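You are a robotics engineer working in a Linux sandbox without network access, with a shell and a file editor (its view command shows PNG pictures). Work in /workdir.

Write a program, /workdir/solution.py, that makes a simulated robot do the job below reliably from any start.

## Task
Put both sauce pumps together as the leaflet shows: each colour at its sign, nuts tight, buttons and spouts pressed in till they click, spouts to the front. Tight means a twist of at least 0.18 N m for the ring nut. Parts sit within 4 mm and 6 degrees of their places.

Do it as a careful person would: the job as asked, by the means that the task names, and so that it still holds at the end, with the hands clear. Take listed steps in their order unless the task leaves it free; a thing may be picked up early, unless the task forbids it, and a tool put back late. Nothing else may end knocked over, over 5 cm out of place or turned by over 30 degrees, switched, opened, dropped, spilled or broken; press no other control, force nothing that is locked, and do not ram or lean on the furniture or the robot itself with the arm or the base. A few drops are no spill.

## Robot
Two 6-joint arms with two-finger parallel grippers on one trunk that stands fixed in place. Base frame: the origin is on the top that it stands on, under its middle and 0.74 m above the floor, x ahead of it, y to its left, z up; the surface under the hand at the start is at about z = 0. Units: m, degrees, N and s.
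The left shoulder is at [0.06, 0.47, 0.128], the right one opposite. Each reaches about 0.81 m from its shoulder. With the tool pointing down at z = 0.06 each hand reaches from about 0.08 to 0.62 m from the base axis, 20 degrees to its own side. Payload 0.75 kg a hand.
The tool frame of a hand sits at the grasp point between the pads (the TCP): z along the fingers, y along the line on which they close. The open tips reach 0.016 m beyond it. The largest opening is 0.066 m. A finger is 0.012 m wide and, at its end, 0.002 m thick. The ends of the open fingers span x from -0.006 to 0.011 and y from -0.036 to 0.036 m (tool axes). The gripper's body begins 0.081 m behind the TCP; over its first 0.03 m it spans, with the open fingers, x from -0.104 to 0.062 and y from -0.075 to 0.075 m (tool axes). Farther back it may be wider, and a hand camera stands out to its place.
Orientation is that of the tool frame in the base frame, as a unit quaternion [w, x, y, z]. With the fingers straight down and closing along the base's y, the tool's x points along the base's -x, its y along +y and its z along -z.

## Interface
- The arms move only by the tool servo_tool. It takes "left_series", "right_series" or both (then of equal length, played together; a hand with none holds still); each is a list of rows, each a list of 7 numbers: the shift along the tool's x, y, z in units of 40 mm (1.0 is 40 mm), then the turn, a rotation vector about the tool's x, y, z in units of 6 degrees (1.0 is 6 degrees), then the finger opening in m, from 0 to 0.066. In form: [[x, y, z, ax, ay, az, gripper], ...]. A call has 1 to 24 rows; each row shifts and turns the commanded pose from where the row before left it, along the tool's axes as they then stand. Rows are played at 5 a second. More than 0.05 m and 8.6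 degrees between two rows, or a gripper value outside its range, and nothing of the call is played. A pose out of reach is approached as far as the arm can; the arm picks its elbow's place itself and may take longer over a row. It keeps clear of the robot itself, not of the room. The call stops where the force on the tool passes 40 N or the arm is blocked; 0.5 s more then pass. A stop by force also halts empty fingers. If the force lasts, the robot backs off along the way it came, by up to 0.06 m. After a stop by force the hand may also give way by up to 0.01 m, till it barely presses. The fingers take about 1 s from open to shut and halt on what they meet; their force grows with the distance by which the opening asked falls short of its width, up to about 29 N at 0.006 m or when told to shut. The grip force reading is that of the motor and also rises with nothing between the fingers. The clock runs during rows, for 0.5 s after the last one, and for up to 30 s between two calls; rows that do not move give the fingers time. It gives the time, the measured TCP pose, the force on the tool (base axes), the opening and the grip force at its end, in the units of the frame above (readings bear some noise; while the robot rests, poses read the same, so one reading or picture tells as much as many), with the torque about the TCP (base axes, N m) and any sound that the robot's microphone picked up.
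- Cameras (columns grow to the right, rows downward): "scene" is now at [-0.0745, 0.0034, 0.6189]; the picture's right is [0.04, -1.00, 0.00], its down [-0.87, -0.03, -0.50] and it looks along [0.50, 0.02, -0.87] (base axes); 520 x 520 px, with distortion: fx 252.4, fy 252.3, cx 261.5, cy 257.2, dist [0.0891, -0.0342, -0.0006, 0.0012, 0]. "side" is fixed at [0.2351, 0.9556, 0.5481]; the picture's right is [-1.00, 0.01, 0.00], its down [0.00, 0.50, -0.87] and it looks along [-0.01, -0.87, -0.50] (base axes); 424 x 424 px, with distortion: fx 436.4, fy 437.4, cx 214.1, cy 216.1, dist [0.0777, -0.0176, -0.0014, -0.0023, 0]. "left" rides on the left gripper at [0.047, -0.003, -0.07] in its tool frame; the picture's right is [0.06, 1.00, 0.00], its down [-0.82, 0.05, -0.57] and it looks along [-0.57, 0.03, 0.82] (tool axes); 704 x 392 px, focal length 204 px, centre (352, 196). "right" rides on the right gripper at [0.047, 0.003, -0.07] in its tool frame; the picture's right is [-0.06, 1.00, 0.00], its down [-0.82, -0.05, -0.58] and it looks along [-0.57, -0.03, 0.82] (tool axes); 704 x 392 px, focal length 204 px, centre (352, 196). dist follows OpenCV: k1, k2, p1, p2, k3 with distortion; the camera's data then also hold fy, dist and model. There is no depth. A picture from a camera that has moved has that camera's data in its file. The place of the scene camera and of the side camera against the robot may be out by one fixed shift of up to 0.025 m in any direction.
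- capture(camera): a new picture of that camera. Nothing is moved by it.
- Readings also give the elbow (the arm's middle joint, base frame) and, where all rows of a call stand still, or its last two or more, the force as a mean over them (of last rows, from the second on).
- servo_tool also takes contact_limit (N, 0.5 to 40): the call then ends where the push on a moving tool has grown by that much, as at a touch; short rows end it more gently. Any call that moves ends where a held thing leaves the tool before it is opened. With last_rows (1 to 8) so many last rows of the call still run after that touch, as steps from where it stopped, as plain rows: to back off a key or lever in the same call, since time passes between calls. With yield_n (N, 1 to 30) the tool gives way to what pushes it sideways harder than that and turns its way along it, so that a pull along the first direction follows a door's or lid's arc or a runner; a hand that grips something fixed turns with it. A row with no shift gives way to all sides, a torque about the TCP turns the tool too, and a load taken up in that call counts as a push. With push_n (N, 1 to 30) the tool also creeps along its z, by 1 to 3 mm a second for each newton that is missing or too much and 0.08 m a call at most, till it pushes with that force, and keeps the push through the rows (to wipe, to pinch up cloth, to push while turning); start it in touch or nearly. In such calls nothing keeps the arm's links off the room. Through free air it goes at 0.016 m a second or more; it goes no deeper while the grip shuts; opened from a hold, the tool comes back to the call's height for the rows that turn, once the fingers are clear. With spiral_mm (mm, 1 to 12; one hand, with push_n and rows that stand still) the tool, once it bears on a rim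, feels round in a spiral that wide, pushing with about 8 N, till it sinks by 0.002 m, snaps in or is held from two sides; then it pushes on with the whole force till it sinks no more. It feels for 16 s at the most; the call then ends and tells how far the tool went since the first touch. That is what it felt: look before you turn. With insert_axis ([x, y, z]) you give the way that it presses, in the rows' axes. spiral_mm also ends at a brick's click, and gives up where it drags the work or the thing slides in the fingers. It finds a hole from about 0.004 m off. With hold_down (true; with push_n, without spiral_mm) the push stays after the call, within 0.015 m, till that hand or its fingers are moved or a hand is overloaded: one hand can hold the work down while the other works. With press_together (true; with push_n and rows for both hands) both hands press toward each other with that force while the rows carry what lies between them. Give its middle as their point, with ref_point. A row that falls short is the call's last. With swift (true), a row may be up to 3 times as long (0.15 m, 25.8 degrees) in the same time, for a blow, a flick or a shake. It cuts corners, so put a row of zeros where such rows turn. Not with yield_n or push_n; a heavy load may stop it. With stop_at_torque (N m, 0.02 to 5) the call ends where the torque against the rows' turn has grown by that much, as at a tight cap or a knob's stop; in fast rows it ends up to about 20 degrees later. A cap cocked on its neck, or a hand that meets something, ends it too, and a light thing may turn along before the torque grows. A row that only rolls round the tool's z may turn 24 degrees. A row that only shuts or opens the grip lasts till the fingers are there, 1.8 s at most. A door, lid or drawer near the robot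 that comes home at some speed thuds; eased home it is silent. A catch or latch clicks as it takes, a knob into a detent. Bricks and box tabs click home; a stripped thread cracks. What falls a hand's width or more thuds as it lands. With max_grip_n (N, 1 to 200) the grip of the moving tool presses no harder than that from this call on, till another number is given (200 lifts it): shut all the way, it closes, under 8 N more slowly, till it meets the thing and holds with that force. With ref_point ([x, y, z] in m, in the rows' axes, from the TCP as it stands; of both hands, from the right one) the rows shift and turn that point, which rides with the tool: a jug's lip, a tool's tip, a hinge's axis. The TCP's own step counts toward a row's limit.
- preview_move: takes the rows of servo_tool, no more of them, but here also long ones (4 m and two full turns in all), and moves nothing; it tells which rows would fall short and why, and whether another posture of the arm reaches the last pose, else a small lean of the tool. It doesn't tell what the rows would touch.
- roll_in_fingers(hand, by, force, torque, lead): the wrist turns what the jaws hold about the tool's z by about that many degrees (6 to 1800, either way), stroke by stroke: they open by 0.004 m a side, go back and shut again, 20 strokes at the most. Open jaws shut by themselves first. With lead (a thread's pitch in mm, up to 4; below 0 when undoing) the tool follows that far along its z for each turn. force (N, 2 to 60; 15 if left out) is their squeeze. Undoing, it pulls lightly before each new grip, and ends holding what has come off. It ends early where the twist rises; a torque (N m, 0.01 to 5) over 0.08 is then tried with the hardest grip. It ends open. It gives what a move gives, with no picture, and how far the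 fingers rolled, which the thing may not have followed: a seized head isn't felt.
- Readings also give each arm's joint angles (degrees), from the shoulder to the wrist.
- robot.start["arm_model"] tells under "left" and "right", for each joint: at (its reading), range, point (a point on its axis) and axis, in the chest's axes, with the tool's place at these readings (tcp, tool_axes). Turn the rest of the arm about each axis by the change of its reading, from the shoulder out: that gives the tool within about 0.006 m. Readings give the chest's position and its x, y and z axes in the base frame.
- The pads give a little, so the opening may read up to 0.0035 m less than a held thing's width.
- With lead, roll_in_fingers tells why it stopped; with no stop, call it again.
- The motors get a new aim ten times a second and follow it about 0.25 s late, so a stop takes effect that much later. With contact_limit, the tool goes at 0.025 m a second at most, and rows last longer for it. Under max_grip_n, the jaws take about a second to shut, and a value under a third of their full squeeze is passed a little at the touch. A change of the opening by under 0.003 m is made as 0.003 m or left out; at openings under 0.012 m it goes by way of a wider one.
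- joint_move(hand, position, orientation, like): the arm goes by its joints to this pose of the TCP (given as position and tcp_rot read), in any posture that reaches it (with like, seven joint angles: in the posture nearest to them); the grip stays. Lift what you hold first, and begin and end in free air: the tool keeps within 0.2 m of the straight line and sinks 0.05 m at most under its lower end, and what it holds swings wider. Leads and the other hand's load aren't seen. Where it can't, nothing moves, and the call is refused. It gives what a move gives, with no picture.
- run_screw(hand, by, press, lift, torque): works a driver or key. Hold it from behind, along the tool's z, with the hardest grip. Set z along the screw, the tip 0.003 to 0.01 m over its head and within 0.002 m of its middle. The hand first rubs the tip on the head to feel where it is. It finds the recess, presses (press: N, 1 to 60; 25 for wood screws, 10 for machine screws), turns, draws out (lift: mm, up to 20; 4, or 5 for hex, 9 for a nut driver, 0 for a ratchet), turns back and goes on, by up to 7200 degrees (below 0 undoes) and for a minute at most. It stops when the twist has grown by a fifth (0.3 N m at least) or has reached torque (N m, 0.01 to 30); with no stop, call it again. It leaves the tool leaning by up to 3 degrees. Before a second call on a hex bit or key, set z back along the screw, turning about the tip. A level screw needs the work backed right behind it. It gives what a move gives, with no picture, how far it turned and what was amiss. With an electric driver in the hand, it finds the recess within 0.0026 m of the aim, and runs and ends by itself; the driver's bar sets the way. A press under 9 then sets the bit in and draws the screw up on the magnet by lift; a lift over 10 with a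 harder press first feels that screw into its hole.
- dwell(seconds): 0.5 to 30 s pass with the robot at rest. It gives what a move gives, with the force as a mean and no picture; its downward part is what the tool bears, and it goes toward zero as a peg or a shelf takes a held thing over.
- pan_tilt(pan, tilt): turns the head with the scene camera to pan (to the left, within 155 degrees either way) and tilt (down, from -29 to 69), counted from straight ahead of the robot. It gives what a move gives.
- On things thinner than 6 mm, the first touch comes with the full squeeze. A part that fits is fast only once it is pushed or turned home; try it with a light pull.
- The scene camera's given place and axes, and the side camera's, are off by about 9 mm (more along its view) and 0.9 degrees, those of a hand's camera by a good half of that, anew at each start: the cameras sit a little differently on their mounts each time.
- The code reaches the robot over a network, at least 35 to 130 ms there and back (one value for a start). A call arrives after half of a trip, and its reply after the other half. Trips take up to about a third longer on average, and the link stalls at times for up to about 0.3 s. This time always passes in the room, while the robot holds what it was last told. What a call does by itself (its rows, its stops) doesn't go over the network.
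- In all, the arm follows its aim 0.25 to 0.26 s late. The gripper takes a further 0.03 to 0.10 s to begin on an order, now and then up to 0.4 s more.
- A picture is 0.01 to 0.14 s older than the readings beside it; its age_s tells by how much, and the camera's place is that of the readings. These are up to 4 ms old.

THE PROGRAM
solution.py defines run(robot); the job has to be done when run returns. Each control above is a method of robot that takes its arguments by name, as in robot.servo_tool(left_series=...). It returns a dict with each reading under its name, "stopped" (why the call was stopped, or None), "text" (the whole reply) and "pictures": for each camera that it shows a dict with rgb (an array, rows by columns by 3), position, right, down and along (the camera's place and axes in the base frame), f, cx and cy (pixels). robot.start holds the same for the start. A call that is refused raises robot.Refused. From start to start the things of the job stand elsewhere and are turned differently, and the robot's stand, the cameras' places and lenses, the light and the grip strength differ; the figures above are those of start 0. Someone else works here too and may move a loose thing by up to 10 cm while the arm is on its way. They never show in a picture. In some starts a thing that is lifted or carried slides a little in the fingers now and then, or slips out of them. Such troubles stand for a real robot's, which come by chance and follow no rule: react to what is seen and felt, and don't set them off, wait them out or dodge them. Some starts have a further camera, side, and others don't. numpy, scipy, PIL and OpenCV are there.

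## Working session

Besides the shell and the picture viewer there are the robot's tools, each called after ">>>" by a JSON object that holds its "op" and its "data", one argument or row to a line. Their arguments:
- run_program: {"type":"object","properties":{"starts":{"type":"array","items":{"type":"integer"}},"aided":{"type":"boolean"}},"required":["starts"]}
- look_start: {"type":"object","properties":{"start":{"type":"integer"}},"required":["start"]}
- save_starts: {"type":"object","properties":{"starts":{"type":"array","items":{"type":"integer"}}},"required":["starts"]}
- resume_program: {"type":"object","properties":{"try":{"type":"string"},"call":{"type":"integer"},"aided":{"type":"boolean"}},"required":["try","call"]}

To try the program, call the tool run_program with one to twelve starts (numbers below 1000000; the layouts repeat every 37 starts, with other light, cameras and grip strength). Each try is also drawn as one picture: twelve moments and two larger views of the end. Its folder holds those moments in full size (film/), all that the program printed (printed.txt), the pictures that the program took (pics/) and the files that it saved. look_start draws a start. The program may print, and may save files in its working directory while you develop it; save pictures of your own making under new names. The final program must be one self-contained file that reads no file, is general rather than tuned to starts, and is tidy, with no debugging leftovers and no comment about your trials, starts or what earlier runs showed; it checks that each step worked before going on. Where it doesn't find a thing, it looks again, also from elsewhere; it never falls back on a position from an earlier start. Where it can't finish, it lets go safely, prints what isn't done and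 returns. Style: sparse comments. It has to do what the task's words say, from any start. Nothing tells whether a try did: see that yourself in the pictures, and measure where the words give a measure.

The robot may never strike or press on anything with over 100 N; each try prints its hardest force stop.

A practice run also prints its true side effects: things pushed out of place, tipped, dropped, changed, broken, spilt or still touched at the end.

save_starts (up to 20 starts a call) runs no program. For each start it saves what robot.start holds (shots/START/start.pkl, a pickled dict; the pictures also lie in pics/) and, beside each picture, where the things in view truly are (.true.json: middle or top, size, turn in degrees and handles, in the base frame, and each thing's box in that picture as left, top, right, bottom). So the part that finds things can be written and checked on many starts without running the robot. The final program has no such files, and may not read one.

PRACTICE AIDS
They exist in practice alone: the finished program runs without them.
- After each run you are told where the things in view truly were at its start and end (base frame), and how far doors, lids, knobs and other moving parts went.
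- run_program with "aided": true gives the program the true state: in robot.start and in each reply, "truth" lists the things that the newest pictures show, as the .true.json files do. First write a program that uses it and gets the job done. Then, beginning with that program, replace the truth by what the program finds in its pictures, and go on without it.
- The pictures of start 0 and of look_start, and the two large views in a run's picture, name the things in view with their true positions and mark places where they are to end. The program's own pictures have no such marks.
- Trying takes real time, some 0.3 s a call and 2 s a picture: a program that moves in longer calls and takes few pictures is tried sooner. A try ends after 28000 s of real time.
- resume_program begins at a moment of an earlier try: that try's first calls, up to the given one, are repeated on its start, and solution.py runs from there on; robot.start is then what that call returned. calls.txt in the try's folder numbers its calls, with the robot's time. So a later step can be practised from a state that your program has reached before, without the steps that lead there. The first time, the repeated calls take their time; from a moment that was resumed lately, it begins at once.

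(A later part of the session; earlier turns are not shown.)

```bash
cd /workdir && cat src/a_base.py src/c_calib.py src/f_room.py
```

```text
"""Puts two sauce pumps together with a two-armed robot."""
import functools
import itertools

import cv2
import numpy as np
from scipy import ndimage, sparse
from scipy.optimize import least_squares
from scipy.spatial.transform import Rotation

SIDE = {'left': 1, 'right': -1}
UP = np.array([0.0, 0.0, 1.0])
OPEN = 0.066
rad, deg, norm = np.radians, np.degrees, np.linalg.norm


class Trouble(Exception):
    """A step did not work; it may be tried again."""


# ---------------------------------------------------------------- geometry

def unit(v):
    v = np.asarray(v, float)
    return v / np.maximum(norm(v, axis=-1, keepdims=True), 1e-12)


def dot(a, b):
    return (a * b).sum(-1)


def about(axis, angle):
    """Rotation about a coordinate axis, for one angle or many."""
    c, s = np.cos(angle), np.sin(angle)
    i, j = (axis + 1) % 3, (axis + 2) % 3
    R = np.zeros(np.shape(angle) + (3, 3))
    R[..., axis, axis], R[..., i, i], R[..., j, j], R[..., j, i], R[..., i, j] = 1, c, c, s, -s
    return R


rx, ry, rz = (functools.partial(about, axis) for axis in range(3))


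def turn(v):
    return Rotation.from_rotvec(v).as_matrix()


def turn_of(R):
    return Rotation.from_matrix(R).as_rotvec()


def swing(a, b):
    """The shortest rotation that takes direction a to direction b."""
    n = np.cross(a, b)
    return turn(unit(n) * np.arctan2(norm(n), np.dot(a, b)))


def between(a, b):
    return deg(np.arctan2(norm(np.cross(a, b)), np.dot(a, b)))


def wrap(a):
    return (a + np.pi) % (2 * np.pi) - np.pi


def hand_down(yaw, pitch=0.0, lean=0.0):
    """Tool axes: fingers down, pitched toward the heading yaw, leaned sideways (degrees)."""
    return rz(rad(yaw)) @ ry(-rad(pitch)) @ np.diag([-1.0, 1.0, -1.0]) @ rx(rad(lean))


# ---------------------------------------------------------------- kinematics

UPPER_ARM = np.array([0.0595, 0.0, 0.3])
FOREARM, HAND = 0.3, 0.1998
JOINT_LOW = rad([-110, -33, 26, -150, 12, -168])
JOINT_HIGH = rad([125, 63, 158, 150, 120, 168])


def shoulder(side):
    return np.array([0.06, 0.47 * side, 0.128])


def forward(side, q):
    """TCP, tool axes, elbow and wrist."""
    q = np.moveaxis(q, -1, 0)
    R = rz(-side * q[0]) @ ry(q[1])
    elbow = shoulder(side) + R @ UPPER_ARM
    R = R @ ry(q[2])
    wrist = elbow + FOREARM * R[..., 2]
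    R = R @ rz(-side * q[3]) @ ry(q[4]) @ rz(-side * q[5])
    return wrist + HAND * R[..., 2], R, elbow, wrist


def inverse(side, p, R, slack=0.0):
    """Joint angles with the elbow up; NaN where the pose is out of reach."""
    x, y, z = np.moveaxis(p - HAND * R[..., 2] - shoulder(side), -1, 0)
    a, b, d = norm(UPPER_ARM), FOREARM, np.sqrt(x * x + y * y + z * z)
    bend, heading = np.arctan2(UPPER_ARM[0], UPPER_ARM[2]), np.arctan2(y, x)
    q1 = np.arccos(z / d) - np.arccos(np.clip((a * a + d * d - b * b) / (2 * a * d), -1, 1)) - bend
    q2 = np.pi - np.arccos(np.clip((a * a + b * b - d * d) / (2 * a * b), -1, 1)) + bend
    M = np.swapaxes(rz(heading) @ ry(q1 + q2), -1, -2) @ R
    q = np.stack([-side * heading, q1, q2, -side * np.arctan2(M[..., 1, 2], M[..., 0, 2]),
                  np.arccos(np.clip(M[..., 2, 2], -1, 1)), -side * np.arctan2(M[..., 2, 1], -M[..., 2, 0])], -1)
    within = ((q > JOINT_LOW - slack) & (q < JOINT_HIGH + slack)).all(-1) & (np.hypot(x, y) > 0.12)
    return np.where(within[..., None], q, np.nan)


# ---------------------------------------------------------------- pictures and calibration

# Corners of a finger's two sections: x, distance outward from the pad, z.
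FINGER = [np.array([[-2, 0, 16.5], [10, 0, 16.5], [-2, 2, 16.5], [10, 2, 16.5],
                    [-19, 7, -38], [22, 7, -38], [-19, 24, -38], [22, 24, -38]]) / 1000,
          np.array([[-19, 7, -38], [22, 7, -38], [-19, 24, -38], [22, 24, -38], [30, 9, -47], [30, 31, -47],
                    [32, 60, -58], [-25, 60, -58], [-25, 8, -58], [36, 8, -58]]) / 1000]


def packed(image):
    """Fixed-point form of an image, which pick reads back."""
    return np.int16(np.clip(256 * image, -32000, 32000))


def pick(image, uv):
    """The image's values at pixel positions of any shape."""
    flat = uv.reshape(-1, 2).astype(np.float32)
    grid = np.resize(flat, (-(-len(flat) // 512), 512, 2)) if len(flat) else np.zeros((1, 1, 2), np.float32)
    values = cv2.remap(image, grid, None, cv2.INTER_LINEAR).reshape(-1, *image.shape[2:])[:len(flat)]
    return values.reshape(uv.shape[:-1] + image.shape[2:]) / np.float32(256 if image.dtype == np.int16 else 1)


def blur(image, sigma):
    return cv2.GaussianBlur(image, (0, 0), sigma)


class View:
    """A hand camera's picture with the place from which it was taken."""

    def __init__(self, picture, side, q, opening):
        self.rgb = np.ascontiguousarray(picture['rgb'], np.uint8)
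        self.side, self.q, self.opening = side, q, opening
        self.f = float(picture['f'])
        self.centre = np.array([picture['cx'] - 0.5, picture['cy'] - 0.5])
        u, _, w = np.linalg.svd(np.array([picture['right'], picture['down'], picture['along']], float).T)
        self.told = np.array(picture['position'], float), u @ w
        self.place(np.zeros(15))

    def placed(self, errors):
        """True camera and tool poses, given the errors of the joints' zeros, the camera's mount and the arm's foot."""
        p0, R0 = forward(self.side, self.q)[:2]
        p1, R1 = forward(self.side, self.q + errors[:6])[:2]
        p1, D = p1 + errors[12:], R1 @ R0.T
        return p1 + D @ (self.told[0] - p0) + R1 @ errors[6:9], D @ self.told[1] @ turn(errors[9:12]), (p1, R1)

    def place(self, errors):
        self.C, self.R, self.hand = self.placed(errors)
        self.free = self.free_mask(2)

    def project(self, points):
        P = (points - self.C) @ self.R
        return self.f * P[..., :2] / np.maximum(P[..., 2:], 0.004) + self.centre

    def shows(self, points, blockers):
        shown = (pick(self.free, self.project(points)) > 0) & ((points - self.C) @ self.R[:, 2] > 0.02)
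        for thing in blockers:
            shown[shown] = ~thing.hides(points[shown], self.C)
        return shown

    def free_mask(self, margin):
        """1 where the picture shows the room and not the hand's own fingers."""
        mask = np.ones(self.rgb.shape[:2], np.uint8)
        for sign, corners in itertools.product((-1, 1), FINGER):
            corners = (corners + [0, self.opening / 2, 0]) * [1, sign, 1]
            uv = self.project(self.hand[0] + corners @ self.hand[1].T)
            cv2.fillConvexPoly(mask, cv2.convexHull(np.round(uv).astype(np.int32)), 0)
        mask[[0, -1]] = mask[:, [0, -1]] = 0
        return cv2.erode(mask, np.ones((2 * margin + 1,) * 2, np.uint8))

    def maps(self):
        """Edges (their direction as a doubled angle, their strength against the grain), brightness and texture,
        and how well each pixel suits each finish, from 0 to 255."""
        tone = blur(np.sqrt(self.rgb.astype(np.float32) + 4), 0.6)
        gx, gy = (cv2.Scharr(tone, -1, *d, scale=1 / 32) for d in ((1, 0), (0, 1)))
        xx, yy, xy = (gx * gx).sum(2), (gy * gy).sum(2), (gx * gy).sum(2)
        grain = np.float32(0.015 + 4 * np.median(xx + yy))
        edges, power = np.dstack([xx - yy, 2 * xy]) / grain, (xx + yy)[..., None] / grain
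        white, texture = blur(tone.min(2), 0.6), np.log1p(blur(power, 0.8))
        rgb = blur(self.rgb.astype(np.float32), 0.8) + 4
        fingers = rgb[self.free == 0][::7]
        r, g, b = np.moveaxis(rgb / np.median(fingers / fingers[:, 1:2], 0).astype(np.float32), 2, 0)
        light, chrome = (r + g + b) / 3, ramp(blur(texture, 1.2), 0.5, 2.4)
        glint = cv2.dilate(white, np.ones((3, 3))) - cv2.medianBlur(np.uint8(15 * white), 21) / np.float32(15)
        finishes = {'red': ramp(r / np.maximum(g, b), 1.45, 1.9),
                    'yellow': ramp(g / b, 1.6, 2.0) * ramp(g / r, 0.55, 0.68),
                    'wood': ramp(r / b, 1.12, 1.25) * ramp(b / g, 0.5, 0.6) * ramp(g / b, 1.0, 1.08),
                    'black': ramp(cv2.medianBlur(np.uint8(np.minimum(light, 255)), 25) / light, 1.3, 2.5),
                    'chrome': chrome, 'shine': chrome * ramp(blur(glint, 1.2), 0.5, 3)}
        return {'edges': packed(edges / np.sqrt(power + 1e-6)), 'lines': packed(blur(edges / (power + 1), 0.8)),
                'white': packed(white), 'texture': packed(texture),
                **{finish: np.uint8(255 * share) for finish, share in finishes.items()}}

    def read(self, name, points):
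        return pick(self.maps[name], self.project(points))


def ramp(x, low, high):
    return np.clip((x - low) / (high - low), 0, 1)


def match_features(views):
    """Pixel pairs that show the same spot: view numbers a, b and the pixels in each."""
    sift = cv2.SIFT_create(1500, contrastThreshold=0.012)
    found = []
    for v in views:
        keys, d = sift.detectAndCompute(cv2.cvtColor(v.rgb, cv2.COLOR_RGB2GRAY), v.free_mask(14))
        d = np.zeros((0, 128), np.float32) if d is None else d
        found.append((np.array([k.pt for k in keys]).reshape(-1, 2) - 0.25,
                      np.sqrt(d / (d.sum(1, keepdims=True) + 1e-6))))
    pairs = []
    for a, b in itertools.combinations(range(len(views)), 2):
        (ua, da), (ub, db) = found[a], found[b]
        if min(len(ua), len(ub)) < 10:
            continue
        alike = da @ db.T
        own, best = np.arange(len(ua)), alike.argmax(1)
        first, mutual = alike[own, best], alike.argmax(0)[best] == own
        alike[own, best] = 0
        keep = mutual & (1 - first < 0.75 ** 2 * (1 - alike.max(1)))
        if keep.sum() >= 6:
            pairs.append(np.c_[np.tile([a, b], (keep.sum(), 1)), ua[keep], ub[best[keep]]])
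    if not pairs:
        raise Trouble('the pictures have nothing in common')
    pairs = np.vstack(pairs)
    return pairs[:, 0].astype(int), pairs[:, 1].astype(int), pairs[:, 2:4], pairs[:, 4:]


ERROR_SPREAD = np.r_[rad([1, 0.6, 0.6, 3, 3, 3]), 0.006, 0.003, 0.007, rad([0.4] * 3), 0.003, 0.003, 0.002]
READING_NOISE = np.r_[[0.0002] * 3, rad([0.035] * 3)]


def calibrate(views, pairs):
    """Fits both arms' errors so that the rays of matched pixels meet.

    Places the views and returns the errors by side and the points that were seen."""
    ia, ib, ua, ub = pairs
    n, m, f = len(views), len(ERROR_SPREAD), views[0].f
    la, lb = (unit(np.c_[(u - views[0].centre) / f, np.ones(len(u))]) for u in (ua, ub))
    errors, noise = np.zeros((2, m)), np.zeros((n, 6))
    prior = 1 / np.r_[np.tile(ERROR_SPREAD, 2), np.tile(READING_NOISE, n)] ** 2
    columns = np.c_[ia[:, None] * 6 + np.arange(6), ib[:, None] * 6 + np.arange(6)]
    crowd = np.bincount(ia * n + ib)[ia * n + ib]
    chain = np.c_[np.zeros((6 * n, 2 * m)), np.eye(6 * n)]
    for rounds, scale in enumerate(np.r_[np.geomspace(25, 0.6, 16), [0.5] * 8]):
        for i, v in enumerate(views):
            k = int(v.side < 0)
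            C, R, _ = v.placed(errors[k])
            for j in range(m if rounds % 6 == 0 else 0):
                C1, R1, _ = v.placed(errors[k] + 1e-5 * np.eye(m)[j])
                chain[6 * i:6 * i + 6, m * k + j] = np.r_[C1 - C, turn_of(R1 @ R.T)] / 1e-5
            v.C, v.R = C + noise[i, :3], turn(noise[i, 3:]) @ R
        Cs, Rs = np.array([v.C for v in views]), np.array([v.R for v in views])
        a, b = np.einsum('nij,nj->ni', Rs[ia], la), np.einsum('nij,nj->ni', Rs[ib], lb)
        t, ab = Cs[ib] - Cs[ia], np.cross(a, b)
        bt, ta = np.cross(b, t), np.cross(t, a)
        spread = np.sqrt(dot(bt, bt) * la[:, 2] ** 2 + dot(ta, ta) * lb[:, 2] ** 2) / f + 1e-9
        miss, sine2 = dot(t, ab) / spread, dot(ab, ab) + 1e-9
        far_a, far_b = -dot(bt, ab) / sine2, dot(ta, ab) / sine2
        valid = (far_a > 0.06) & (far_b > 0.06) & (norm(t, axis=1) > 0.03)
        weight = valid / (1 + (miss / scale) ** 2) ** 2 / scale ** 2 / (1 + crowd / 100)
        by_t = ab - t * (dot(t, ab) / np.maximum(dot(t, t), 1e-9))[:, None]
        J = np.c_[-by_t, np.cross(a, bt), by_t, np.cross(b, ta)] / spread[:, None]
        J = sparse.csr_matrix((J.ravel(), columns.ravel(), np.arange(len(J) + 1) * 12), (len(J), 6 * n))
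        H = chain.T @ (J.T @ sparse.diags(weight) @ J).toarray() @ chain + np.diag(prior)
        x = np.r_[errors.ravel(), noise.ravel()]
        x = x - np.linalg.solve(H, chain.T @ (J.T @ (weight * miss)) + prior * x)
        errors, noise = x[:2 * m].reshape(2, m), x[2 * m:].reshape(n, 6)
    for v in views:
        v.place(errors[int(v.side < 0)])
    good = valid & (np.abs(miss) < 0.7) & (sine2 > 0.03)
    points = (Cs[ia] + a * far_a[:, None] + Cs[ib] + b * far_b[:, None])[good] / 2
    return {1: errors[0], -1: errors[1]}, points


# ---------------------------------------------------------------- the room

TABLE = (0.02, 0.62, -0.68, 0.68)
WANTED = {'red button': 1, 'yellow button': 1, 'red plunger': 1, 'yellow plunger': 1, 'nut': 2, 'barrel': 2,
          'spout': 2, 'spring': 2, 'ball': 2}
SURE = {'red button': 0.48, 'yellow button': 0.48, 'spout': 0.36, 'spring': 0.22, 'ball': 0.4}


def sure(thing):
    return thing.score > SURE.get(thing.kind.name, 0.31)


def find_trays(views, blockers, floor):
    points = grid(np.arange(0.05, 0.6, 0.004), np.arange(-0.66, 0.66, 0.004), [floor + 0.008])[:, :, 0]
    wood, count = finish_map(views, 'wood', points, blockers)
    bare = np.where(count > 0, 0.5 - wood, 0)
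    cells, matches = np.moveaxis(np.mgrid[-46:47, -46:47], 0, -1) * 0.004, []
    yaws = rad(np.arange(-45, 45, 3))
    for yaw in yaws:
        out = np.abs(cells @ rz(yaw)[:2, :2]).max(-1) - Tray.HALF
        inner, outer = (out < 0) & (out > -0.02), (out > 0) & (out < 0.02)
        matches.append(cv2.filter2D(bare, -1, inner / inner.sum() - outer / outer.sum(), borderType=cv2.BORDER_CONSTANT))
    matches, trays = np.array(matches), []
    for _ in range(2):
        k, i, j = np.unravel_index(matches.argmax(), matches.shape)
        if matches[k, i, j] > 0.25:
            trays.append(Thing(Tray(), [*points[i, j, :2], floor], rz(yaws[k])))
            fit(trays[-1], views, blockers, [0.004, 0.004, 1e-4, 1e-3, 1e-3, 0.03])
        matches[:, norm(points - points[i, j], axis=2) < 0.24] = 0
    return trays


def find_walls(views, blockers, floor):
    """The table stands in a corner: its far edge and its right edge are at the walls."""
    walls = []
    for axis, sign, ways, across in ((0, 1, np.arange(0.56, 0.9, 0.004), np.arange(-0.5, -0.2, 0.01)),
                                     (1, -1, np.arange(0.52, 0.9, 0.004), np.arange(0.22, 0.58, 0.01))):
        points = np.moveaxis(grid(*[sign * ways, across][::1 - 2 * axis], [floor])[:, :, 0], axis, 0)
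        wood = np.percentile(finish_map(views, 'wood', points, blockers)[0], 75, axis=1) > 0.3
        edge = ways[np.argmin(np.r_[wood[:-1], False])]
        walls.append(Block(np.eye(3)[axis] * sign * (edge + 2), [2, 2, 2]))
    return walls + [Block(walls[0].middle + [-0.09, 0, 2.22], [2, 2, 2])]


def find_leaflet(points):
    """The leaflet is the leaning plane that holds most of the points that were seen."""
    points, tip, best = points[(points[:, 2] > 0.02) & (points[:, 2] < 0.27) & (points[:, 0] > 0.33)], rad(35), []
    for yaw in rad(np.arange(-50, 50, 0.5)):
        R = rz(yaw) @ ry(tip)
        depth = points @ R[:, 0]
        counts, bins = np.histogram(depth, np.arange(0, 0.7, 0.003))
        best.append((counts.max(), bins[counts.argmax()] + 0.0015, yaw))
    count, depth, yaw = max(best)
    if count < 40:
        return []
    R = rz(yaw) @ ry(tip)
    across = np.sort((points @ R[:, 1])[np.abs(points @ R[:, 0] - depth) < 0.003])
    low, high = max(np.split(across, np.flatnonzero(np.diff(across) > 0.045) + 1), key=len)[[1, -2]]
    foot = depth * np.tan(tip)
    return [Block(R @ [depth + 0.1, (low + high) / 2, foot + 0.11], [0.1, (high - low) / 2 + 0.03, 0.22], R)]


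def find_cloth(views, blockers, floor):
    levels = floor + np.arange(0.015, 0.14, 0.02)
    points = grid(np.arange(0.3, 0.64, 0.008), np.arange(-0.5, 0.3, 0.008), levels)
    solid = finish_map(views, 'yellow', points, blockers)[0] > 0.55
    heap = ndimage.binary_opening(ndimage.binary_closing(solid[..., 0], iterations=2), iterations=3)
    top = ndimage.maximum_filter((solid * levels).max(2), 3) + 0.015
    inner = ndimage.binary_erosion(heap)[::3, ::3]
    return [post(x, y, 0.018, z) for (x, y, _), z in zip(points[::3, ::3, 0][inner], top[::3, ::3][inner])]


class Room:
    """What is known of the things on the table."""

    def __init__(self, views, points):
        self.views = views
        self.stand = find_stand(views)
        self.floor = self.stand.p[2] - Stand.HEIGHT
        self.trays = find_trays(views, [self.stand], self.floor)
        self.walls = find_walls(views, [self.stand], self.floor)
        self.fixed = [Block([0, 0, self.floor - 1.002], [2, 2, 1]), *self.walls, *find_leaflet(points), *find_cloth(views, [self.stand], self.floor),
                      post(0, 0, 0.06, 0.04), post(-0.02, 0, 0.045, 0.7),
                      *(post(*shoulder(side)[:2], *size) for side in (1, -1) for size in ((0.115, 0.04), (0.075, 0.16)))]
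        self.loose, self.fitted = [], []
        for name in WANTED:
            self.look_for(KINDS[name], views, TABLE)
        self.holders = [post(*t.p[:2], 0.012, self.floor + 0.03) for t in self.loose if t.kind.name == 'spout']

    def blocks(self, without=None):
        things = [self.stand, *self.trays, *self.loose, *self.fitted]
        return self.fixed + self.holders + [b for t in things if t is not without for b in t.blocks]

    def blockers(self, without=None, solid=('barrel', 'nut')):
        return [self.stand] + [t for t in self.loose + self.fitted if t is not without and t.kind.name in solid]

    def floor_at(self, points):
        inside = [(np.abs((points - t.p) @ t.R)[..., :2] < Tray.HALF).all(-1) for t in self.trays]
        return self.floor + Tray.FLOOR * np.any(inside + [points[..., 0] > 9], 0)

    def missing(self, kind):
        return WANTED[kind.name] - sum(t.kind is kind for t in self.loose + self.fitted)

    def look_for(self, kind, views, area):
        """Adds the parts of this kind that are missing and show in the views. Returns doubtful places."""
        doubts = []
        for lying, tries in ((False, 6), (True, 8), (False, 30)):
            if self.missing(kind) > 0 and (kind.may_lie or not lying):
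                taken = self.fixed + [b for t in [self.stand] + self.loose for b in t.blocks]
                taken += [post(*t.p[:2], 0.014, 0.03) for t in self.loose if t.kind.name == 'spout']
                for thing in search(kind, views, self.blockers(), taken, area, self.floor, lying, tries):
                    apart = gap(thing.at(kind.marrow), [b for t in self.loose for b in t.blocks]).min() > 0.002
                    if apart:
                        (self.loose if sure(thing) and self.missing(kind) > 0 else doubts).append(thing)
        self.doubts = getattr(self, 'doubts', []) + doubts
        return sorted(doubts, key=lambda thing: -thing.score)
```

```bash
cd /workdir && cat src/e_parts.py
```

```text
# ---------------------------------------------------------------- shapes (given in mm)

def circle(n):
    a = (np.arange(n) + 0.5) * 2 * np.pi / n
    return np.c_[np.cos(a), np.sin(a), 0 * a]


def spaced(a, b, step):
    n = max(int(norm(np.subtract(b, a)) / step), 1)
    return a + np.subtract(b, a) * (np.arange(n)[:, None] + 0.5) / n


class Block:
    """A box or a cylinder that the arms keep clear of."""

    def __init__(self, middle, half, R=np.eye(3)):
        self.middle, self.half, self.R = np.array(middle, float), np.array(half, float), R

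    def distance(self, points):
        d = np.abs((points - self.middle) @ self.R)
        if len(self.half) == 2:
            d = np.stack([np.hypot(d[..., 0], d[..., 1]), d[..., 2]], -1)
        d = d - self.half
        return norm(np.maximum(d, 0), axis=-1) + np.minimum(d.max(-1), 0)


def post(x, y, radius, top, bottom=0.0):
    return Block([x, y, (top + bottom) / 2], [radius, (top - bottom) / 2])


class Solid:
    """A body of revolution; its profile runs from the bottom's middle outward, up, and into the bore."""
    round = True

    def __init__(self, profile):
        self.r, self.z = np.array(profile, float).T / 1000
        self.normals = unit(np.c_[np.diff(self.z), -np.diff(self.r)])
        self.radius, self.bottom, self.height = self.r.max(), self.z.min(), self.z.max()
        self.outside = slice(0, self.z.argmax() + 1)
        corners = np.c_[self.r, self.z][self.outside]
        rings = np.vstack([corners, *(spaced(a, b, 0.012) for a, b in zip(corners, corners[1:]) if b[1] - a[1] > 0.02)])
        self.cloud = np.vstack([circle(12) * r + z * UP for r, z in rings if r])
        self.blocks = [post(0, 0, self.r[k:k + 2].max(), self.z[k + 1], self.z[k])
                       for k in range(self.outside.stop - 1) if self.z[k + 1] > self.z[k]]

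    def hides(self, points, eye):
        r, z = self.r[self.outside] - 0.0004, self.z[self.outside]
        ray = eye - points
        t = (z - points[:, 2:]) / (ray[:, 2:] + 1e-12)
        through = norm(points[:, None, :2] + t[..., None] * ray[:, None, :2], axis=2) < r
        nearest = points + ray * np.clip(-dot(points[:, :2], ray[:, :2]) / (dot(ray[:, :2], ray[:, :2]) + 1e-12), 0, 1)[:, None]
        inside = norm(nearest[:, :2], axis=1) < np.interp(nearest[:, 2], z, r, 0, 0)
        hidden = (through & (t > 0.001) & (t < 1)).any(1) | (inside & (norm(nearest - points, axis=1) > 1e-4))
        at_mouth = np.maximum(norm(points[:, :2], axis=1), norm(points[:, :2] + t[:, -1:] * ray[:, :2], axis=1))
        return hidden & (at_mouth >= self.r[-1])

    def edges(self, eye):
        """Points and directions of the creases and outlines that show from eye."""
        found, far, bearing = [], norm(eye[:2]), np.arctan2(eye[1], eye[0])
        for k in range(1, len(self.r) - 1):
            r, z, (a, b) = self.r[k], self.z[k], self.normals[k - 1:k + 1]
            out = circle(int(8 + r * 1300))
            facing = np.c_[out @ eye - r, np.full(len(out), eye[2] - z)] @ np.c_[a, b] > 0
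            out = out[facing.any(1) if a[0] * b[1] > a[1] * b[0] else facing.all(1)]
            found.append((out * r + z * UP, np.cross(UP, out), k < self.outside.stop))
            if k + 1 < self.outside.stop and b[0] > 0.5 and self.z[k + 1] - z > 0.003:
                cos = (r - b[1] * (eye[2] - z) / b[0]) / (far + 1e-9)
                for angle in bearing + np.array([-1, 1]) * np.arccos(cos) if abs(cos) < 1 else ():
                    out = np.array([np.cos(angle), np.sin(angle), 0])
                    ends = out * r + z * UP, out * self.r[k + 1] + self.z[k + 1] * UP
                    line = spaced(*ends, 0.003)
                    found.append((line, 0 * line + unit(ends[1] - ends[0]), True))
        points, along = (np.vstack([f[i] for f in found]) for i in (0, 1))
        shown = ~(np.concatenate([np.full(len(f[0]), f[2]) for f in found]) & self.hides(points, eye))
        return points[shown], along[shown]


class Spout:
    """A bent tube on a collar, with its origin at the end of the plug below the collar and its mouth toward +x."""
    round, radius, bottom = False, 0.005, 0.0
    LINE = np.array([(u, 0, z) for u, z in [(0, 24), (0, 50), (4, 60), (13, 67), (58, 68), (68, 62), (75, 43)]]) / 1000
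    COLLAR = Solid([(0, 13.5), (9, 13.5), (9, 23.6), (0, 23.6)])

    def __init__(self):
        pieces = list(zip(self.LINE, self.LINE[1:]))
        self.spine = np.vstack([spaced(a, b, 0.003) for a, b in pieces])
        self.along = unit(ndimage.gaussian_filter1d(np.gradient(self.spine, axis=0), 0.8, 0, mode='nearest'))
        self.cloud = np.vstack([np.zeros(3), self.COLLAR.cloud, *(self.spine[::2] + d * self.radius for d in (*circle(4), UP, -UP))])
        self.blocks = [Block((a + b) / 2, [self.radius, norm(b - a) / 2 + 0.002], swing(UP, unit(b - a))) for a, b in pieces]
        self.blocks.append(post(0, 0, 0.009, 0.024))

    def hides(self, points, eye):
        ray, to = unit(eye - points)[:, None], self.spine - points[:, None]
        return ((norm(np.cross(to, ray), axis=2) < 0.85 * self.radius) & (dot(to, ray) > self.radius)).any(1)

    def edges(self, eye):
        aside = np.cross(self.along, unit(eye - self.spine))
        keep, ring = norm(aside, axis=1) > 0.3, circle(36)
        points = np.vstack([(self.spine + sign * self.radius * unit(aside))[keep] for sign in (-1, 1)] + [ring * 0.009 + 0.0236 * UP])
        shown = ~self.hides(points, eye)
        return points[shown], np.vstack([self.along[keep], self.along[keep], np.cross(UP, ring)])[shown]


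class Stand:
    """Origin on the top plate's middle; x runs from the red sign to the yellow one, the front is at -y."""
    round = False
    HALF, HEIGHT = np.array([0.127, 0.072]), 0.1257
    NECKS = {'red': np.array([-0.06, 0.015, 0]), 'yellow': np.array([0.06, 0.015, 0])}
    TO_SOCKET = np.array([0, -0.057, 0])
    NECK = Solid([(0, 0), (20.5, 0), (20.5, 15.3), (18, 15.3), (16.2, 13.3), (16.2, 0)])
    SOCKET = Solid([(0, 0), (11, 0), (11, 13.3), (7.5, 13.3), (5.5, 11.3), (5.5, 0)])
    blocks = [Block([0, 0, -HEIGHT / 2], [*HALF, HEIGHT / 2]), *(post(x, 0.015, 0.0215, 0.0153) for x in (-0.06, 0.06)),
              *(post(x, -0.042, 0.011, 0.0133) for x in (-0.06, 0.06))]

    def hides(self, points, eye):
        low, high = np.r_[-self.HALF, -self.HEIGHT], np.r_[self.HALF, -0.001]
        a, b = ((corner - points) / (eye - points + 1e-12) for corner in (low, high))
        return np.maximum(np.minimum(a, b).max(1), 0) < np.minimum(np.maximum(a, b).min(1), 1)

    def edges(self, eye):
        found = []
        for neck in self.NECKS.values():
            out = circle(60)
            out = out[~self.NECK.hides(out * 0.04, eye - neck)]
            found.append((neck + out * 0.04, np.cross(UP, out)))
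            for solid, at in ((self.NECK, neck), (self.SOCKET, neck + self.TO_SOCKET)):
                points, along = solid.edges(eye - at)
                found.append((at + points[points[:, 2] > 0.011], along[points[:, 2] > 0.011]))
        return tuple(np.vstack([f[i] for f in found]) for i in (0, 1))


class Tray:
    HALF, FLOOR, RIM = 0.12, 0.008, 0.013
    blocks = [Block(rz(a) @ [0.1175, 0, 0.0065], [0.0025, 0.12, 0.0065], rz(a)) for a in rad([0, 90, 180, 270])]
    blocks.append(Block([0, 0, 0], [HALF, HALF, FLOOR - 0.002]))

    def edges(self, eye):
        side = spaced([self.HALF, -self.HALF, 0], [self.HALF, self.HALF, 0], 0.008)
        sides = [rz(a) for a in rad([0, 90, 180, 270])]
        return (np.vstack([side @ R.T + UP * (0.003 if eye @ R[:, 0] > self.HALF else self.RIM) for R in sides]),
                np.vstack([0 * side + R[:, 1] for R in sides]))


class Kind:
    """A sort of part: its shape, its finish, points inside it that show the finish, and whether it may lie."""

    def __init__(self, name, shape, finish, marrow, may_lie=False):
        self.name, self.shape, self.finish, self.may_lie = name, shape, finish, may_lie
        self.marrow = np.array(marrow, float) / 1000
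        self.core, self.sort = self.marrow[0], name.split()[-1]

    def stances(self, lying):
        """Ways to rest: the part's axes, and the height of its core over the floor."""
        if not lying:
            return [(rz(a), self.core[2] - self.shape.bottom) for a in rad([0] if self.shape.round else np.arange(0, 360, 8))]
        tip = np.pi / 2 + (rad(8.8) if 'plunger' in self.name else 0)
        lift = -((self.shape.cloud - self.core) @ ry(tip).T)[:, 2].min()
        return [(rz(a) @ ry(tip), lift) for a in rad(np.arange(0, 360, 12))]


def axial(*heights):
    return [(0, 0, z) for z in heights]


PLUNGER = Solid([(0, 0), (13, 0), (13, 12), (5, 12), (5, 64), (0, 64)])
BUTTON = Solid([(0, 0), (12, 0), (12, 12), (19, 12), (19, 24), (15, 28), (0, 28)])
KINDS = {kind.name: kind for kind in [
    Kind('barrel', Solid([(0, 0), (14, 0), (16, 2), (16, 80), (19, 80), (19, 92), (13.8, 92), (13.4, 80)]),
         'chrome', [(0, 0, 91), *(circle(6) * 16 + 91 * UP)], True),
    Kind('ball', Solid([(0, -8), (4, -7), (7, -4), (8, 0), (7, 4), (4, 7), (0, 8)]), 'shine', axial(0)),
    Kind('spring', Solid([(0, 0), (13, 0), (13, 50), (10.6, 50), (10.6, 0)]), 'chrome', axial(25, 10, 40), True),
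    Kind('nut', Solid([(0, 0), (26, 0), (26, 28), (5.8, 28), (5.8, 26)]), 'black', axial(27)),
    Kind('spout', Spout(), 'chrome', [(35, 0, 67.5), (0, 0, 45), (13, 0, 67), (58, 0, 68), (72, 0, 52)]),
    *(Kind(f'{colour} plunger', PLUNGER, colour, axial(6, 25, 40, 55), True) for colour in Stand.NECKS),
    *(Kind(f'{colour} button', BUTTON, colour, [(0, 0, 20), (11, 0, 20), (-11, 0, 20), (0, 11, 20), (0, -11, 20)])
      for colour in Stand.NECKS)]}


class Thing:
    """A shape at a place."""

    def __init__(self, shape, p, R, kind=None):
        self.shape, self.p, self.R, self.kind = shape, np.array(p, float), R, kind
        self.score = 0.0

    def at(self, local):
        return self.p + np.asarray(local) @ self.R.T

    def seen_from(self, p, R):
        return Thing(self.shape, (self.p - p) @ R, R.T @ self.R, self.kind)

    def carried_to(self, p, R):
        return Thing(self.shape, p + R @ self.p, R @ self.R, self.kind)

    def turned(self, D, pivot):
        return Thing(self.shape, pivot + D @ (self.p - pivot), D @ self.R, self.kind)

    @property
    def blocks(self):
        return [Block(self.at(b.middle), b.half, self.R @ b.R) for b in self.shape.blocks]

    def hides(self, points, eye):
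        return self.shape.hides((points - self.p) @ self.R, (eye - self.p) @ self.R)

    def edges(self, view, blockers):
        """Edge points in the room, and their directions in the picture."""
        points, along = self.shape.edges((view.C - self.p) @ self.R)
        points = self.at(points)
        shown = view.shows(points, blockers)
        points, along = points[shown], along[shown] @ self.R.T
        return points, unit(view.project(points + 1e-4 * along) - view.project(points))


# ---------------------------------------------------------------- finding things

FLOORS = (0.0, 0.008)
# How far a fit may shift and turn a part: on the table, seen from afar and from close by; in the fingers.
LOOSE = np.r_[0.004, 0.004, 0.003, rad([1.5, 1.5, 8])]
STANDING = np.r_[0.002, 0.002, 0.0004, rad([0.5, 0.5, 3])]
HELD = np.r_[0.0004, 0.0007, 0.001, rad([0.5, 1, 1])]
SLID = np.r_[0.001, 0.0007, 0.0015, rad([0.5, 3, 1])]


def doubled(direction):
    """The doubled angle of the normal to an edge that runs this way."""
    x, y = direction[..., 0], direction[..., 1]
    return np.stack([y * y - x * x, -2 * x * y], -1)


def watching(views, point, blockers, most=9):
    views = [v for v in views if norm(v.C - point) < 0.6 and v.shows(point[None], blockers)[0]]
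    return sorted(views, key=lambda v: norm(v.C - point))[:most]


def edge_score(thing, views, blockers, shifts=np.zeros((1, 3))):
    """How well the thing's edges match the pictures at each of these shifts, from 0 to 1."""
    total, count = np.zeros(len(shifts)), 40
    for v in views:
        points, along = thing.edges(v, blockers)
        total += dot(v.read('lines', points + shifts[:, None]), doubled(along)).sum(1)
        count += len(points)
    return total / count


def ranked(values, first, last):
    return np.sort(values.reshape(len(values), -1), 1)[:, first:last].mean(1)


def ball_score(middles, views):
    """How much a ball at each of these places would stand out by its gleam and its reflections."""
    total = 0
    for v in views:
        rings = np.array([1.5, 3, 4.5, 6, 8, 10, 13])[:, None, None] / 1000 * circle(12) @ swing(UP, unit(middles[0] - v.C)).T
        white, texture = (v.read(name, middles[:, None, None] + rings) for name in ('white', 'texture'))
        gleam = white[:, :3].mean((1, 2)) - ranked(white[:, 4], 3, 12)
        glint = ranked(white[:, :4], -6, None) - ranked(white[:, 5:], -6, -3)
        busy = ranked(texture[:, 1:4], 0, 27) - ranked(texture[:, 6], 4, 11)
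        total += np.clip(np.c_[gleam / 4, glint / 4, busy / 2.5], -1, 1) @ [0.4, 0.35, 0.25]
    return total / (len(views) + 1)


def coil_score(spring, view, shifts):
    """How well the spring's outline parts a busy patch of the picture from calm surroundings, at each shift."""
    points = spring.at(np.vstack([circle(36) * 0.0125 + z * UP for z in (0.0007, 0.0493)]))
    corners = points[cv2.convexHull(np.float32(view.project(points)), returnPoints=False)[:, 0]]
    outline = np.vstack([spaced(a, b, 0.002) for a, b in zip(corners, np.roll(corners, 1, 0))])
    uv = view.project(outline)
    out = unit(np.roll(uv, 1, 0) - np.roll(uv, -1, 0))[:, ::-1] * [-1, 1]
    out *= np.sign(dot(out, uv - uv.mean(0)))[:, None]
    uv = view.project(outline + shifts[:, None])
    busy = [np.minimum(pick(view.maps['texture'], uv + k * out) / 3.5, 1) for k in (-5, -1, 4, 7)]
    return (np.minimum(*busy[:2]) - np.mean(busy[2:], 0)).mean(1)


def close_score(thing, view, blockers, shifts=np.zeros((1, 3))):
    """How well a part suits a close picture at each of these shifts."""
    if thing.kind.name == 'ball':
        return ball_score(thing.p + shifts, [view])
    return coil_score(thing, view, shifts) if thing.kind.name == 'spring' else edge_score(thing, [view], blockers, shifts)


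def finish_score(thing, views, blockers):
    points = thing.at(thing.kind.marrow)
    values = np.concatenate([v.read(thing.kind.finish, points)[v.shows(points, blockers)] for v in views])
    return values.sum() / 255 / (len(values) + 1)


def fit(thing, views, blockers, spread, capture=(0.002, 0.001, 0.0005, 0.0005), frame=np.eye(3), pivot=None):
    """Moves the thing onto the edges in the pictures. spread: how far it may shift and turn about the frame's axes."""
    p0, R0, x = thing.p, thing.R, np.zeros(6)
    pivot = thing.at(thing.kind.core if thing.kind else np.zeros(3)) if pivot is None else pivot
    for reach in capture:
        J, miss, weight = [np.zeros((0, 6))], [[]], [[]]
        for v in views:
            points, along = thing.edges(v, blockers)
            if len(points) < 4:
                continue
            normal = along[:, ::-1] * [-1, 1]
            sigma = max(reach * v.f / norm(pivot - v.C), 0.8)
            steps = np.arange(-np.ceil(2.5 * sigma), np.ceil(2.5 * sigma) + 0.1, 0.5)
            uv = v.project(points)[:, None] + steps[:, None] * normal[:, None]
            edges = pick(v.maps['edges'], uv)
            strength = np.sqrt(np.maximum(dot(edges, doubled(along)[:, None]), 0) * norm(edges, axis=2))
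            left, middle, right = strength[:, :-2], strength[:, 1:-1], strength[:, 2:]
            appeal = (middle > left) * (middle >= right) * pick(v.free, uv[:, 1:-1]) * middle / (middle + 3)
            appeal = appeal * np.exp(-0.5 * (steps[1:-1] / sigma) ** 2)
            best = np.arange(len(points)), appeal.argmax(1)
            a, b, c = left[best], middle[best], right[best]
            offset = steps[1:-1][best[1]] + 0.25 * (c - a) / np.maximum(2 * b - a - c, 1e-6)
            P = (points - v.C) @ v.R
            by_point = v.f / P[:, 2:] * np.c_[normal, -dot(normal, P[:, :2]) / P[:, 2]] @ v.R.T
            J.append(np.c_[by_point @ frame, np.cross(points - pivot - frame @ x[:3], by_point) @ frame] / sigma)
            miss.append(np.clip(offset, -9 * sigma, 9 * sigma) / sigma)
            weight.append((appeal[best] > 0) * (b / (b + 1.5)) ** 2)
        J, miss, weight, step = np.vstack(J), np.concatenate(miss), np.concatenate(weight), np.zeros(6)
        prior = 1 / np.asarray(spread) ** 2
        for scale in (1.5, 1.0, 0.6, 0.6):
            w = weight / (1 + ((miss - J @ step) / scale) ** 2) ** 2
            step = np.linalg.solve(J.T @ (w[:, None] * J) + np.diag(prior), J.T @ (w * miss) - prior * x)
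        x = x + step
        D = turn(frame @ x[3:])
        thing.p, thing.R = pivot + frame @ x[:3] + D @ (p0 - pivot), D @ R0


def polished(thing, view, blockers, spread, frame=np.eye(3), pivot=None):
    """The thing fitted to a close picture, with its score."""
    thing = thing.carried_to(np.zeros(3), np.eye(3))
    if thing.kind.name in ('ball', 'spring'):
        shifts = grid(*np.linspace(-1, 1, 7) * np.minimum(spread[:3, None], 0.0015)).reshape(-1, 3) @ frame.T
        scores = close_score(thing, view, blockers, shifts)
        thing.p += shifts[scores > scores.max() - 0.03].mean(0)
    else:
        fit(thing, [view], blockers, spread, (0.0015, 0.001, 0.0005, 0.0003), frame, pivot)
    thing.score = close_score(thing, view, blockers)[0]
    return thing


def in_fingers(thing, view, pad, across):
    """Where a held part is that was last seen as thing, and whether it has slid or swung about the pads' axis."""
    down = unit(across * across[2] - UP)
    frame = np.c_[np.cross(across, down), across, down]
    shifts = grid(np.arange(-0.012, 0.0121, 0.0015), [0], np.arange(-0.009, 0.024, 0.001)).reshape(-1, 3)
    guesses = []
    for angle in np.arange(-30, 31, 5):
        swung = thing.turned(turn(across * rad(angle)), pad)
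        doubt = np.abs(shifts) @ [10, 0, 2] + 0.005 * abs(angle)
        scores = close_score(swung, view, [], shifts @ frame.T) - doubt
        guesses.append((scores.max(), doubt[scores.argmax()], swung.carried_to(frame @ shifts[scores.argmax()], np.eye(3))))
    best, slid = polished(thing, view, [], HELD, frame, pad), False
    bar = best.score + 0.04
    for _, doubt, guess in sorted(guesses, key=lambda guess: -guess[0])[:3]:
        guess = polished(guess, view, [], SLID, frame, pad)
        if guess.score - doubt > bar:
            best, slid, bar = guess, True, guess.score - doubt
    return best, slid


def grid(xs, ys, zs):
    return np.stack(np.meshgrid(xs, ys, zs, indexing='ij'), -1)


def finish_map(views, finish, points, blockers):
    """How much of a finish the pictures agree on at these points, and how many of them show each point."""
    flat = points.reshape(-1, 3)
    total, count = np.zeros((2, len(flat)))
    for v in views:
        near = np.flatnonzero(norm(flat - v.C, axis=1) < 0.55)
        near = near[v.shows(flat[near], blockers)]
        total[near] += v.read(finish, flat[near]) / 255
        count[near] += 1
    return (total / (count + 0.7)).reshape(points.shape[:-1]), count.reshape(points.shape[:-1])


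def find_stand(views):
    points = grid(np.arange(0.03, 0.55, 0.004), np.arange(-0.4, 0.4, 0.004), [Stand.HEIGHT])[:, :, 0]
    radius = np.hypot(*np.mgrid[-13:14, -13:14]) * 0.004
    ring, beyond = (radius > 0.026) & (radius < 0.038), (radius > 0.043) & (radius < 0.052) | (radius < 0.014)
    best = {}
    for colour in Stand.NECKS:
        match = cv2.filter2D(finish_map(views, colour, points, [])[0], -1, ring / ring.sum() - beyond / beyond.sum())
        peaks = match == ndimage.maximum_filter(match, 9)
        best[colour] = sorted(zip(match[peaks], map(tuple, points[peaks])), reverse=True)[:5]
    pairs = [(min(a, b), np.array(red), np.array(yellow)) for a, red in best['red'] for b, yellow in best['yellow']
             if abs(norm(np.subtract(red, yellow)) - 0.12) < 0.012]
    score, red, yellow = max(pairs, key=lambda pair: pair[0], default=(0, 0, 0))
    if score < 0.25:
        raise Trouble('the stand is not in sight')
    R = rz(np.arctan2(*(yellow - red)[1::-1]))
    stand = Thing(Stand(), red - R @ Stand.NECKS['red'], R)
    fit(stand, [v for v in views if v.C[2] > 0.2], [], [0.005] * 3 + [0.005, 0.005, 0.05], (0.003, 0.002, 0.001, 0.0005, 0.0005))
    return stand


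def settle(kind, seed, views, blockers, floor, lying):
    """The best way for a part to rest with its core near the seed."""
    span = np.arange(-0.009, 0.01, 0.002 if kind.name == 'ball' else 0.003)
    lengthwise = np.arange(-0.024, 0.025, 0.003) if lying or not kind.shape.round else span
    tried = []
    for R, height in kind.stances(lying):
        heading = R[:, 2 if lying else 0]
        shifts = grid(lengthwise, span, FLOORS).reshape(-1, 3) @ rz(np.arctan2(heading[1], heading[0])).T
        thing = Thing(kind.shape, np.r_[seed[:2], floor + height] - R @ kind.core, R, kind)
        tried.append(shifted(thing, views if kind.name == 'ball' else views[:5], blockers, shifts))
    return max(tried, key=lambda thing: thing.score * (0.1 + finish_score(thing, views, blockers)))


def refine(thing, views, blockers):
    kind = thing.kind
    if kind.name == 'ball':
        shifts = grid(*[np.arange(-0.002, 0.0021, 0.0005)] * 2, [-0.001, 0, 0.001]).reshape(-1, 3)
        scores = ball_score(thing.at(kind.core) + shifts, views)
        thing.p, thing.score = thing.p + shifts[scores > scores.max() - 0.03].mean(0), scores.max()
    else:
        fit(thing, views, blockers, LOOSE)
        thing.score = edge_score(thing, views, blockers)[0]
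        thing.marks = thing.score, finish_score(thing, views, blockers), len(views)
        thing.score *= np.sqrt(finish_score(thing, views, blockers))


def shifted(thing, views, blockers, shifts):
    """The thing at that one of the shifts where it suits the pictures best."""
    scores = (ball_score(thing.p + shifts, views) if thing.kind.name == 'ball' else edge_score(thing, views, blockers, shifts))
    best = thing.carried_to(shifts[scores.argmax()], np.eye(3))
    best.score = scores.max()
    return best


def search(kind, views, blockers, taken, area, floor, lying, tries):
    """Likely places of a part within area (x from, to, y from, to) and outside the taken blocks, the best first."""
    height = floor + kind.stances(lying)[0][1]
    points = grid(np.arange(*area[:2], 0.004), np.arange(*area[2:], 0.004), height + np.array(FLOORS))
    share = finish_map(views, kind.finish, points, blockers)[0].max(2)
    size = {'ball': 0.8, 'nut': 0.5, 'barrel': 3.5}.get(kind.name, 1.5)
    share = blur(share, size) - 0.8 * blur(share, 1.5 * size + 2)
    peaks = (share == ndimage.maximum_filter(share, 5)) & (share > 0.02)
    seeds = points[:, :, 1][peaks][np.argsort(-share[peaks])]
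    found = []
    for seed in seeds[gap(seeds, taken) > 0.002][:tries]:
        near = watching(views, seed, blockers)
        if near:
            found.append(settle(kind, seed, near, blockers, floor, lying))
            refine(found[-1], near, blockers)
            found[-1].rank = len(found)
    found = [thing for thing in found if gap(thing.at(kind.marrow), taken).min() > 0.002]
    return sorted(found, key=lambda thing: -thing.score)


def gap(points, blocks):
    return np.min([b.distance(points) for b in blocks] + [np.ones(points.shape[:-1])], 0)
```

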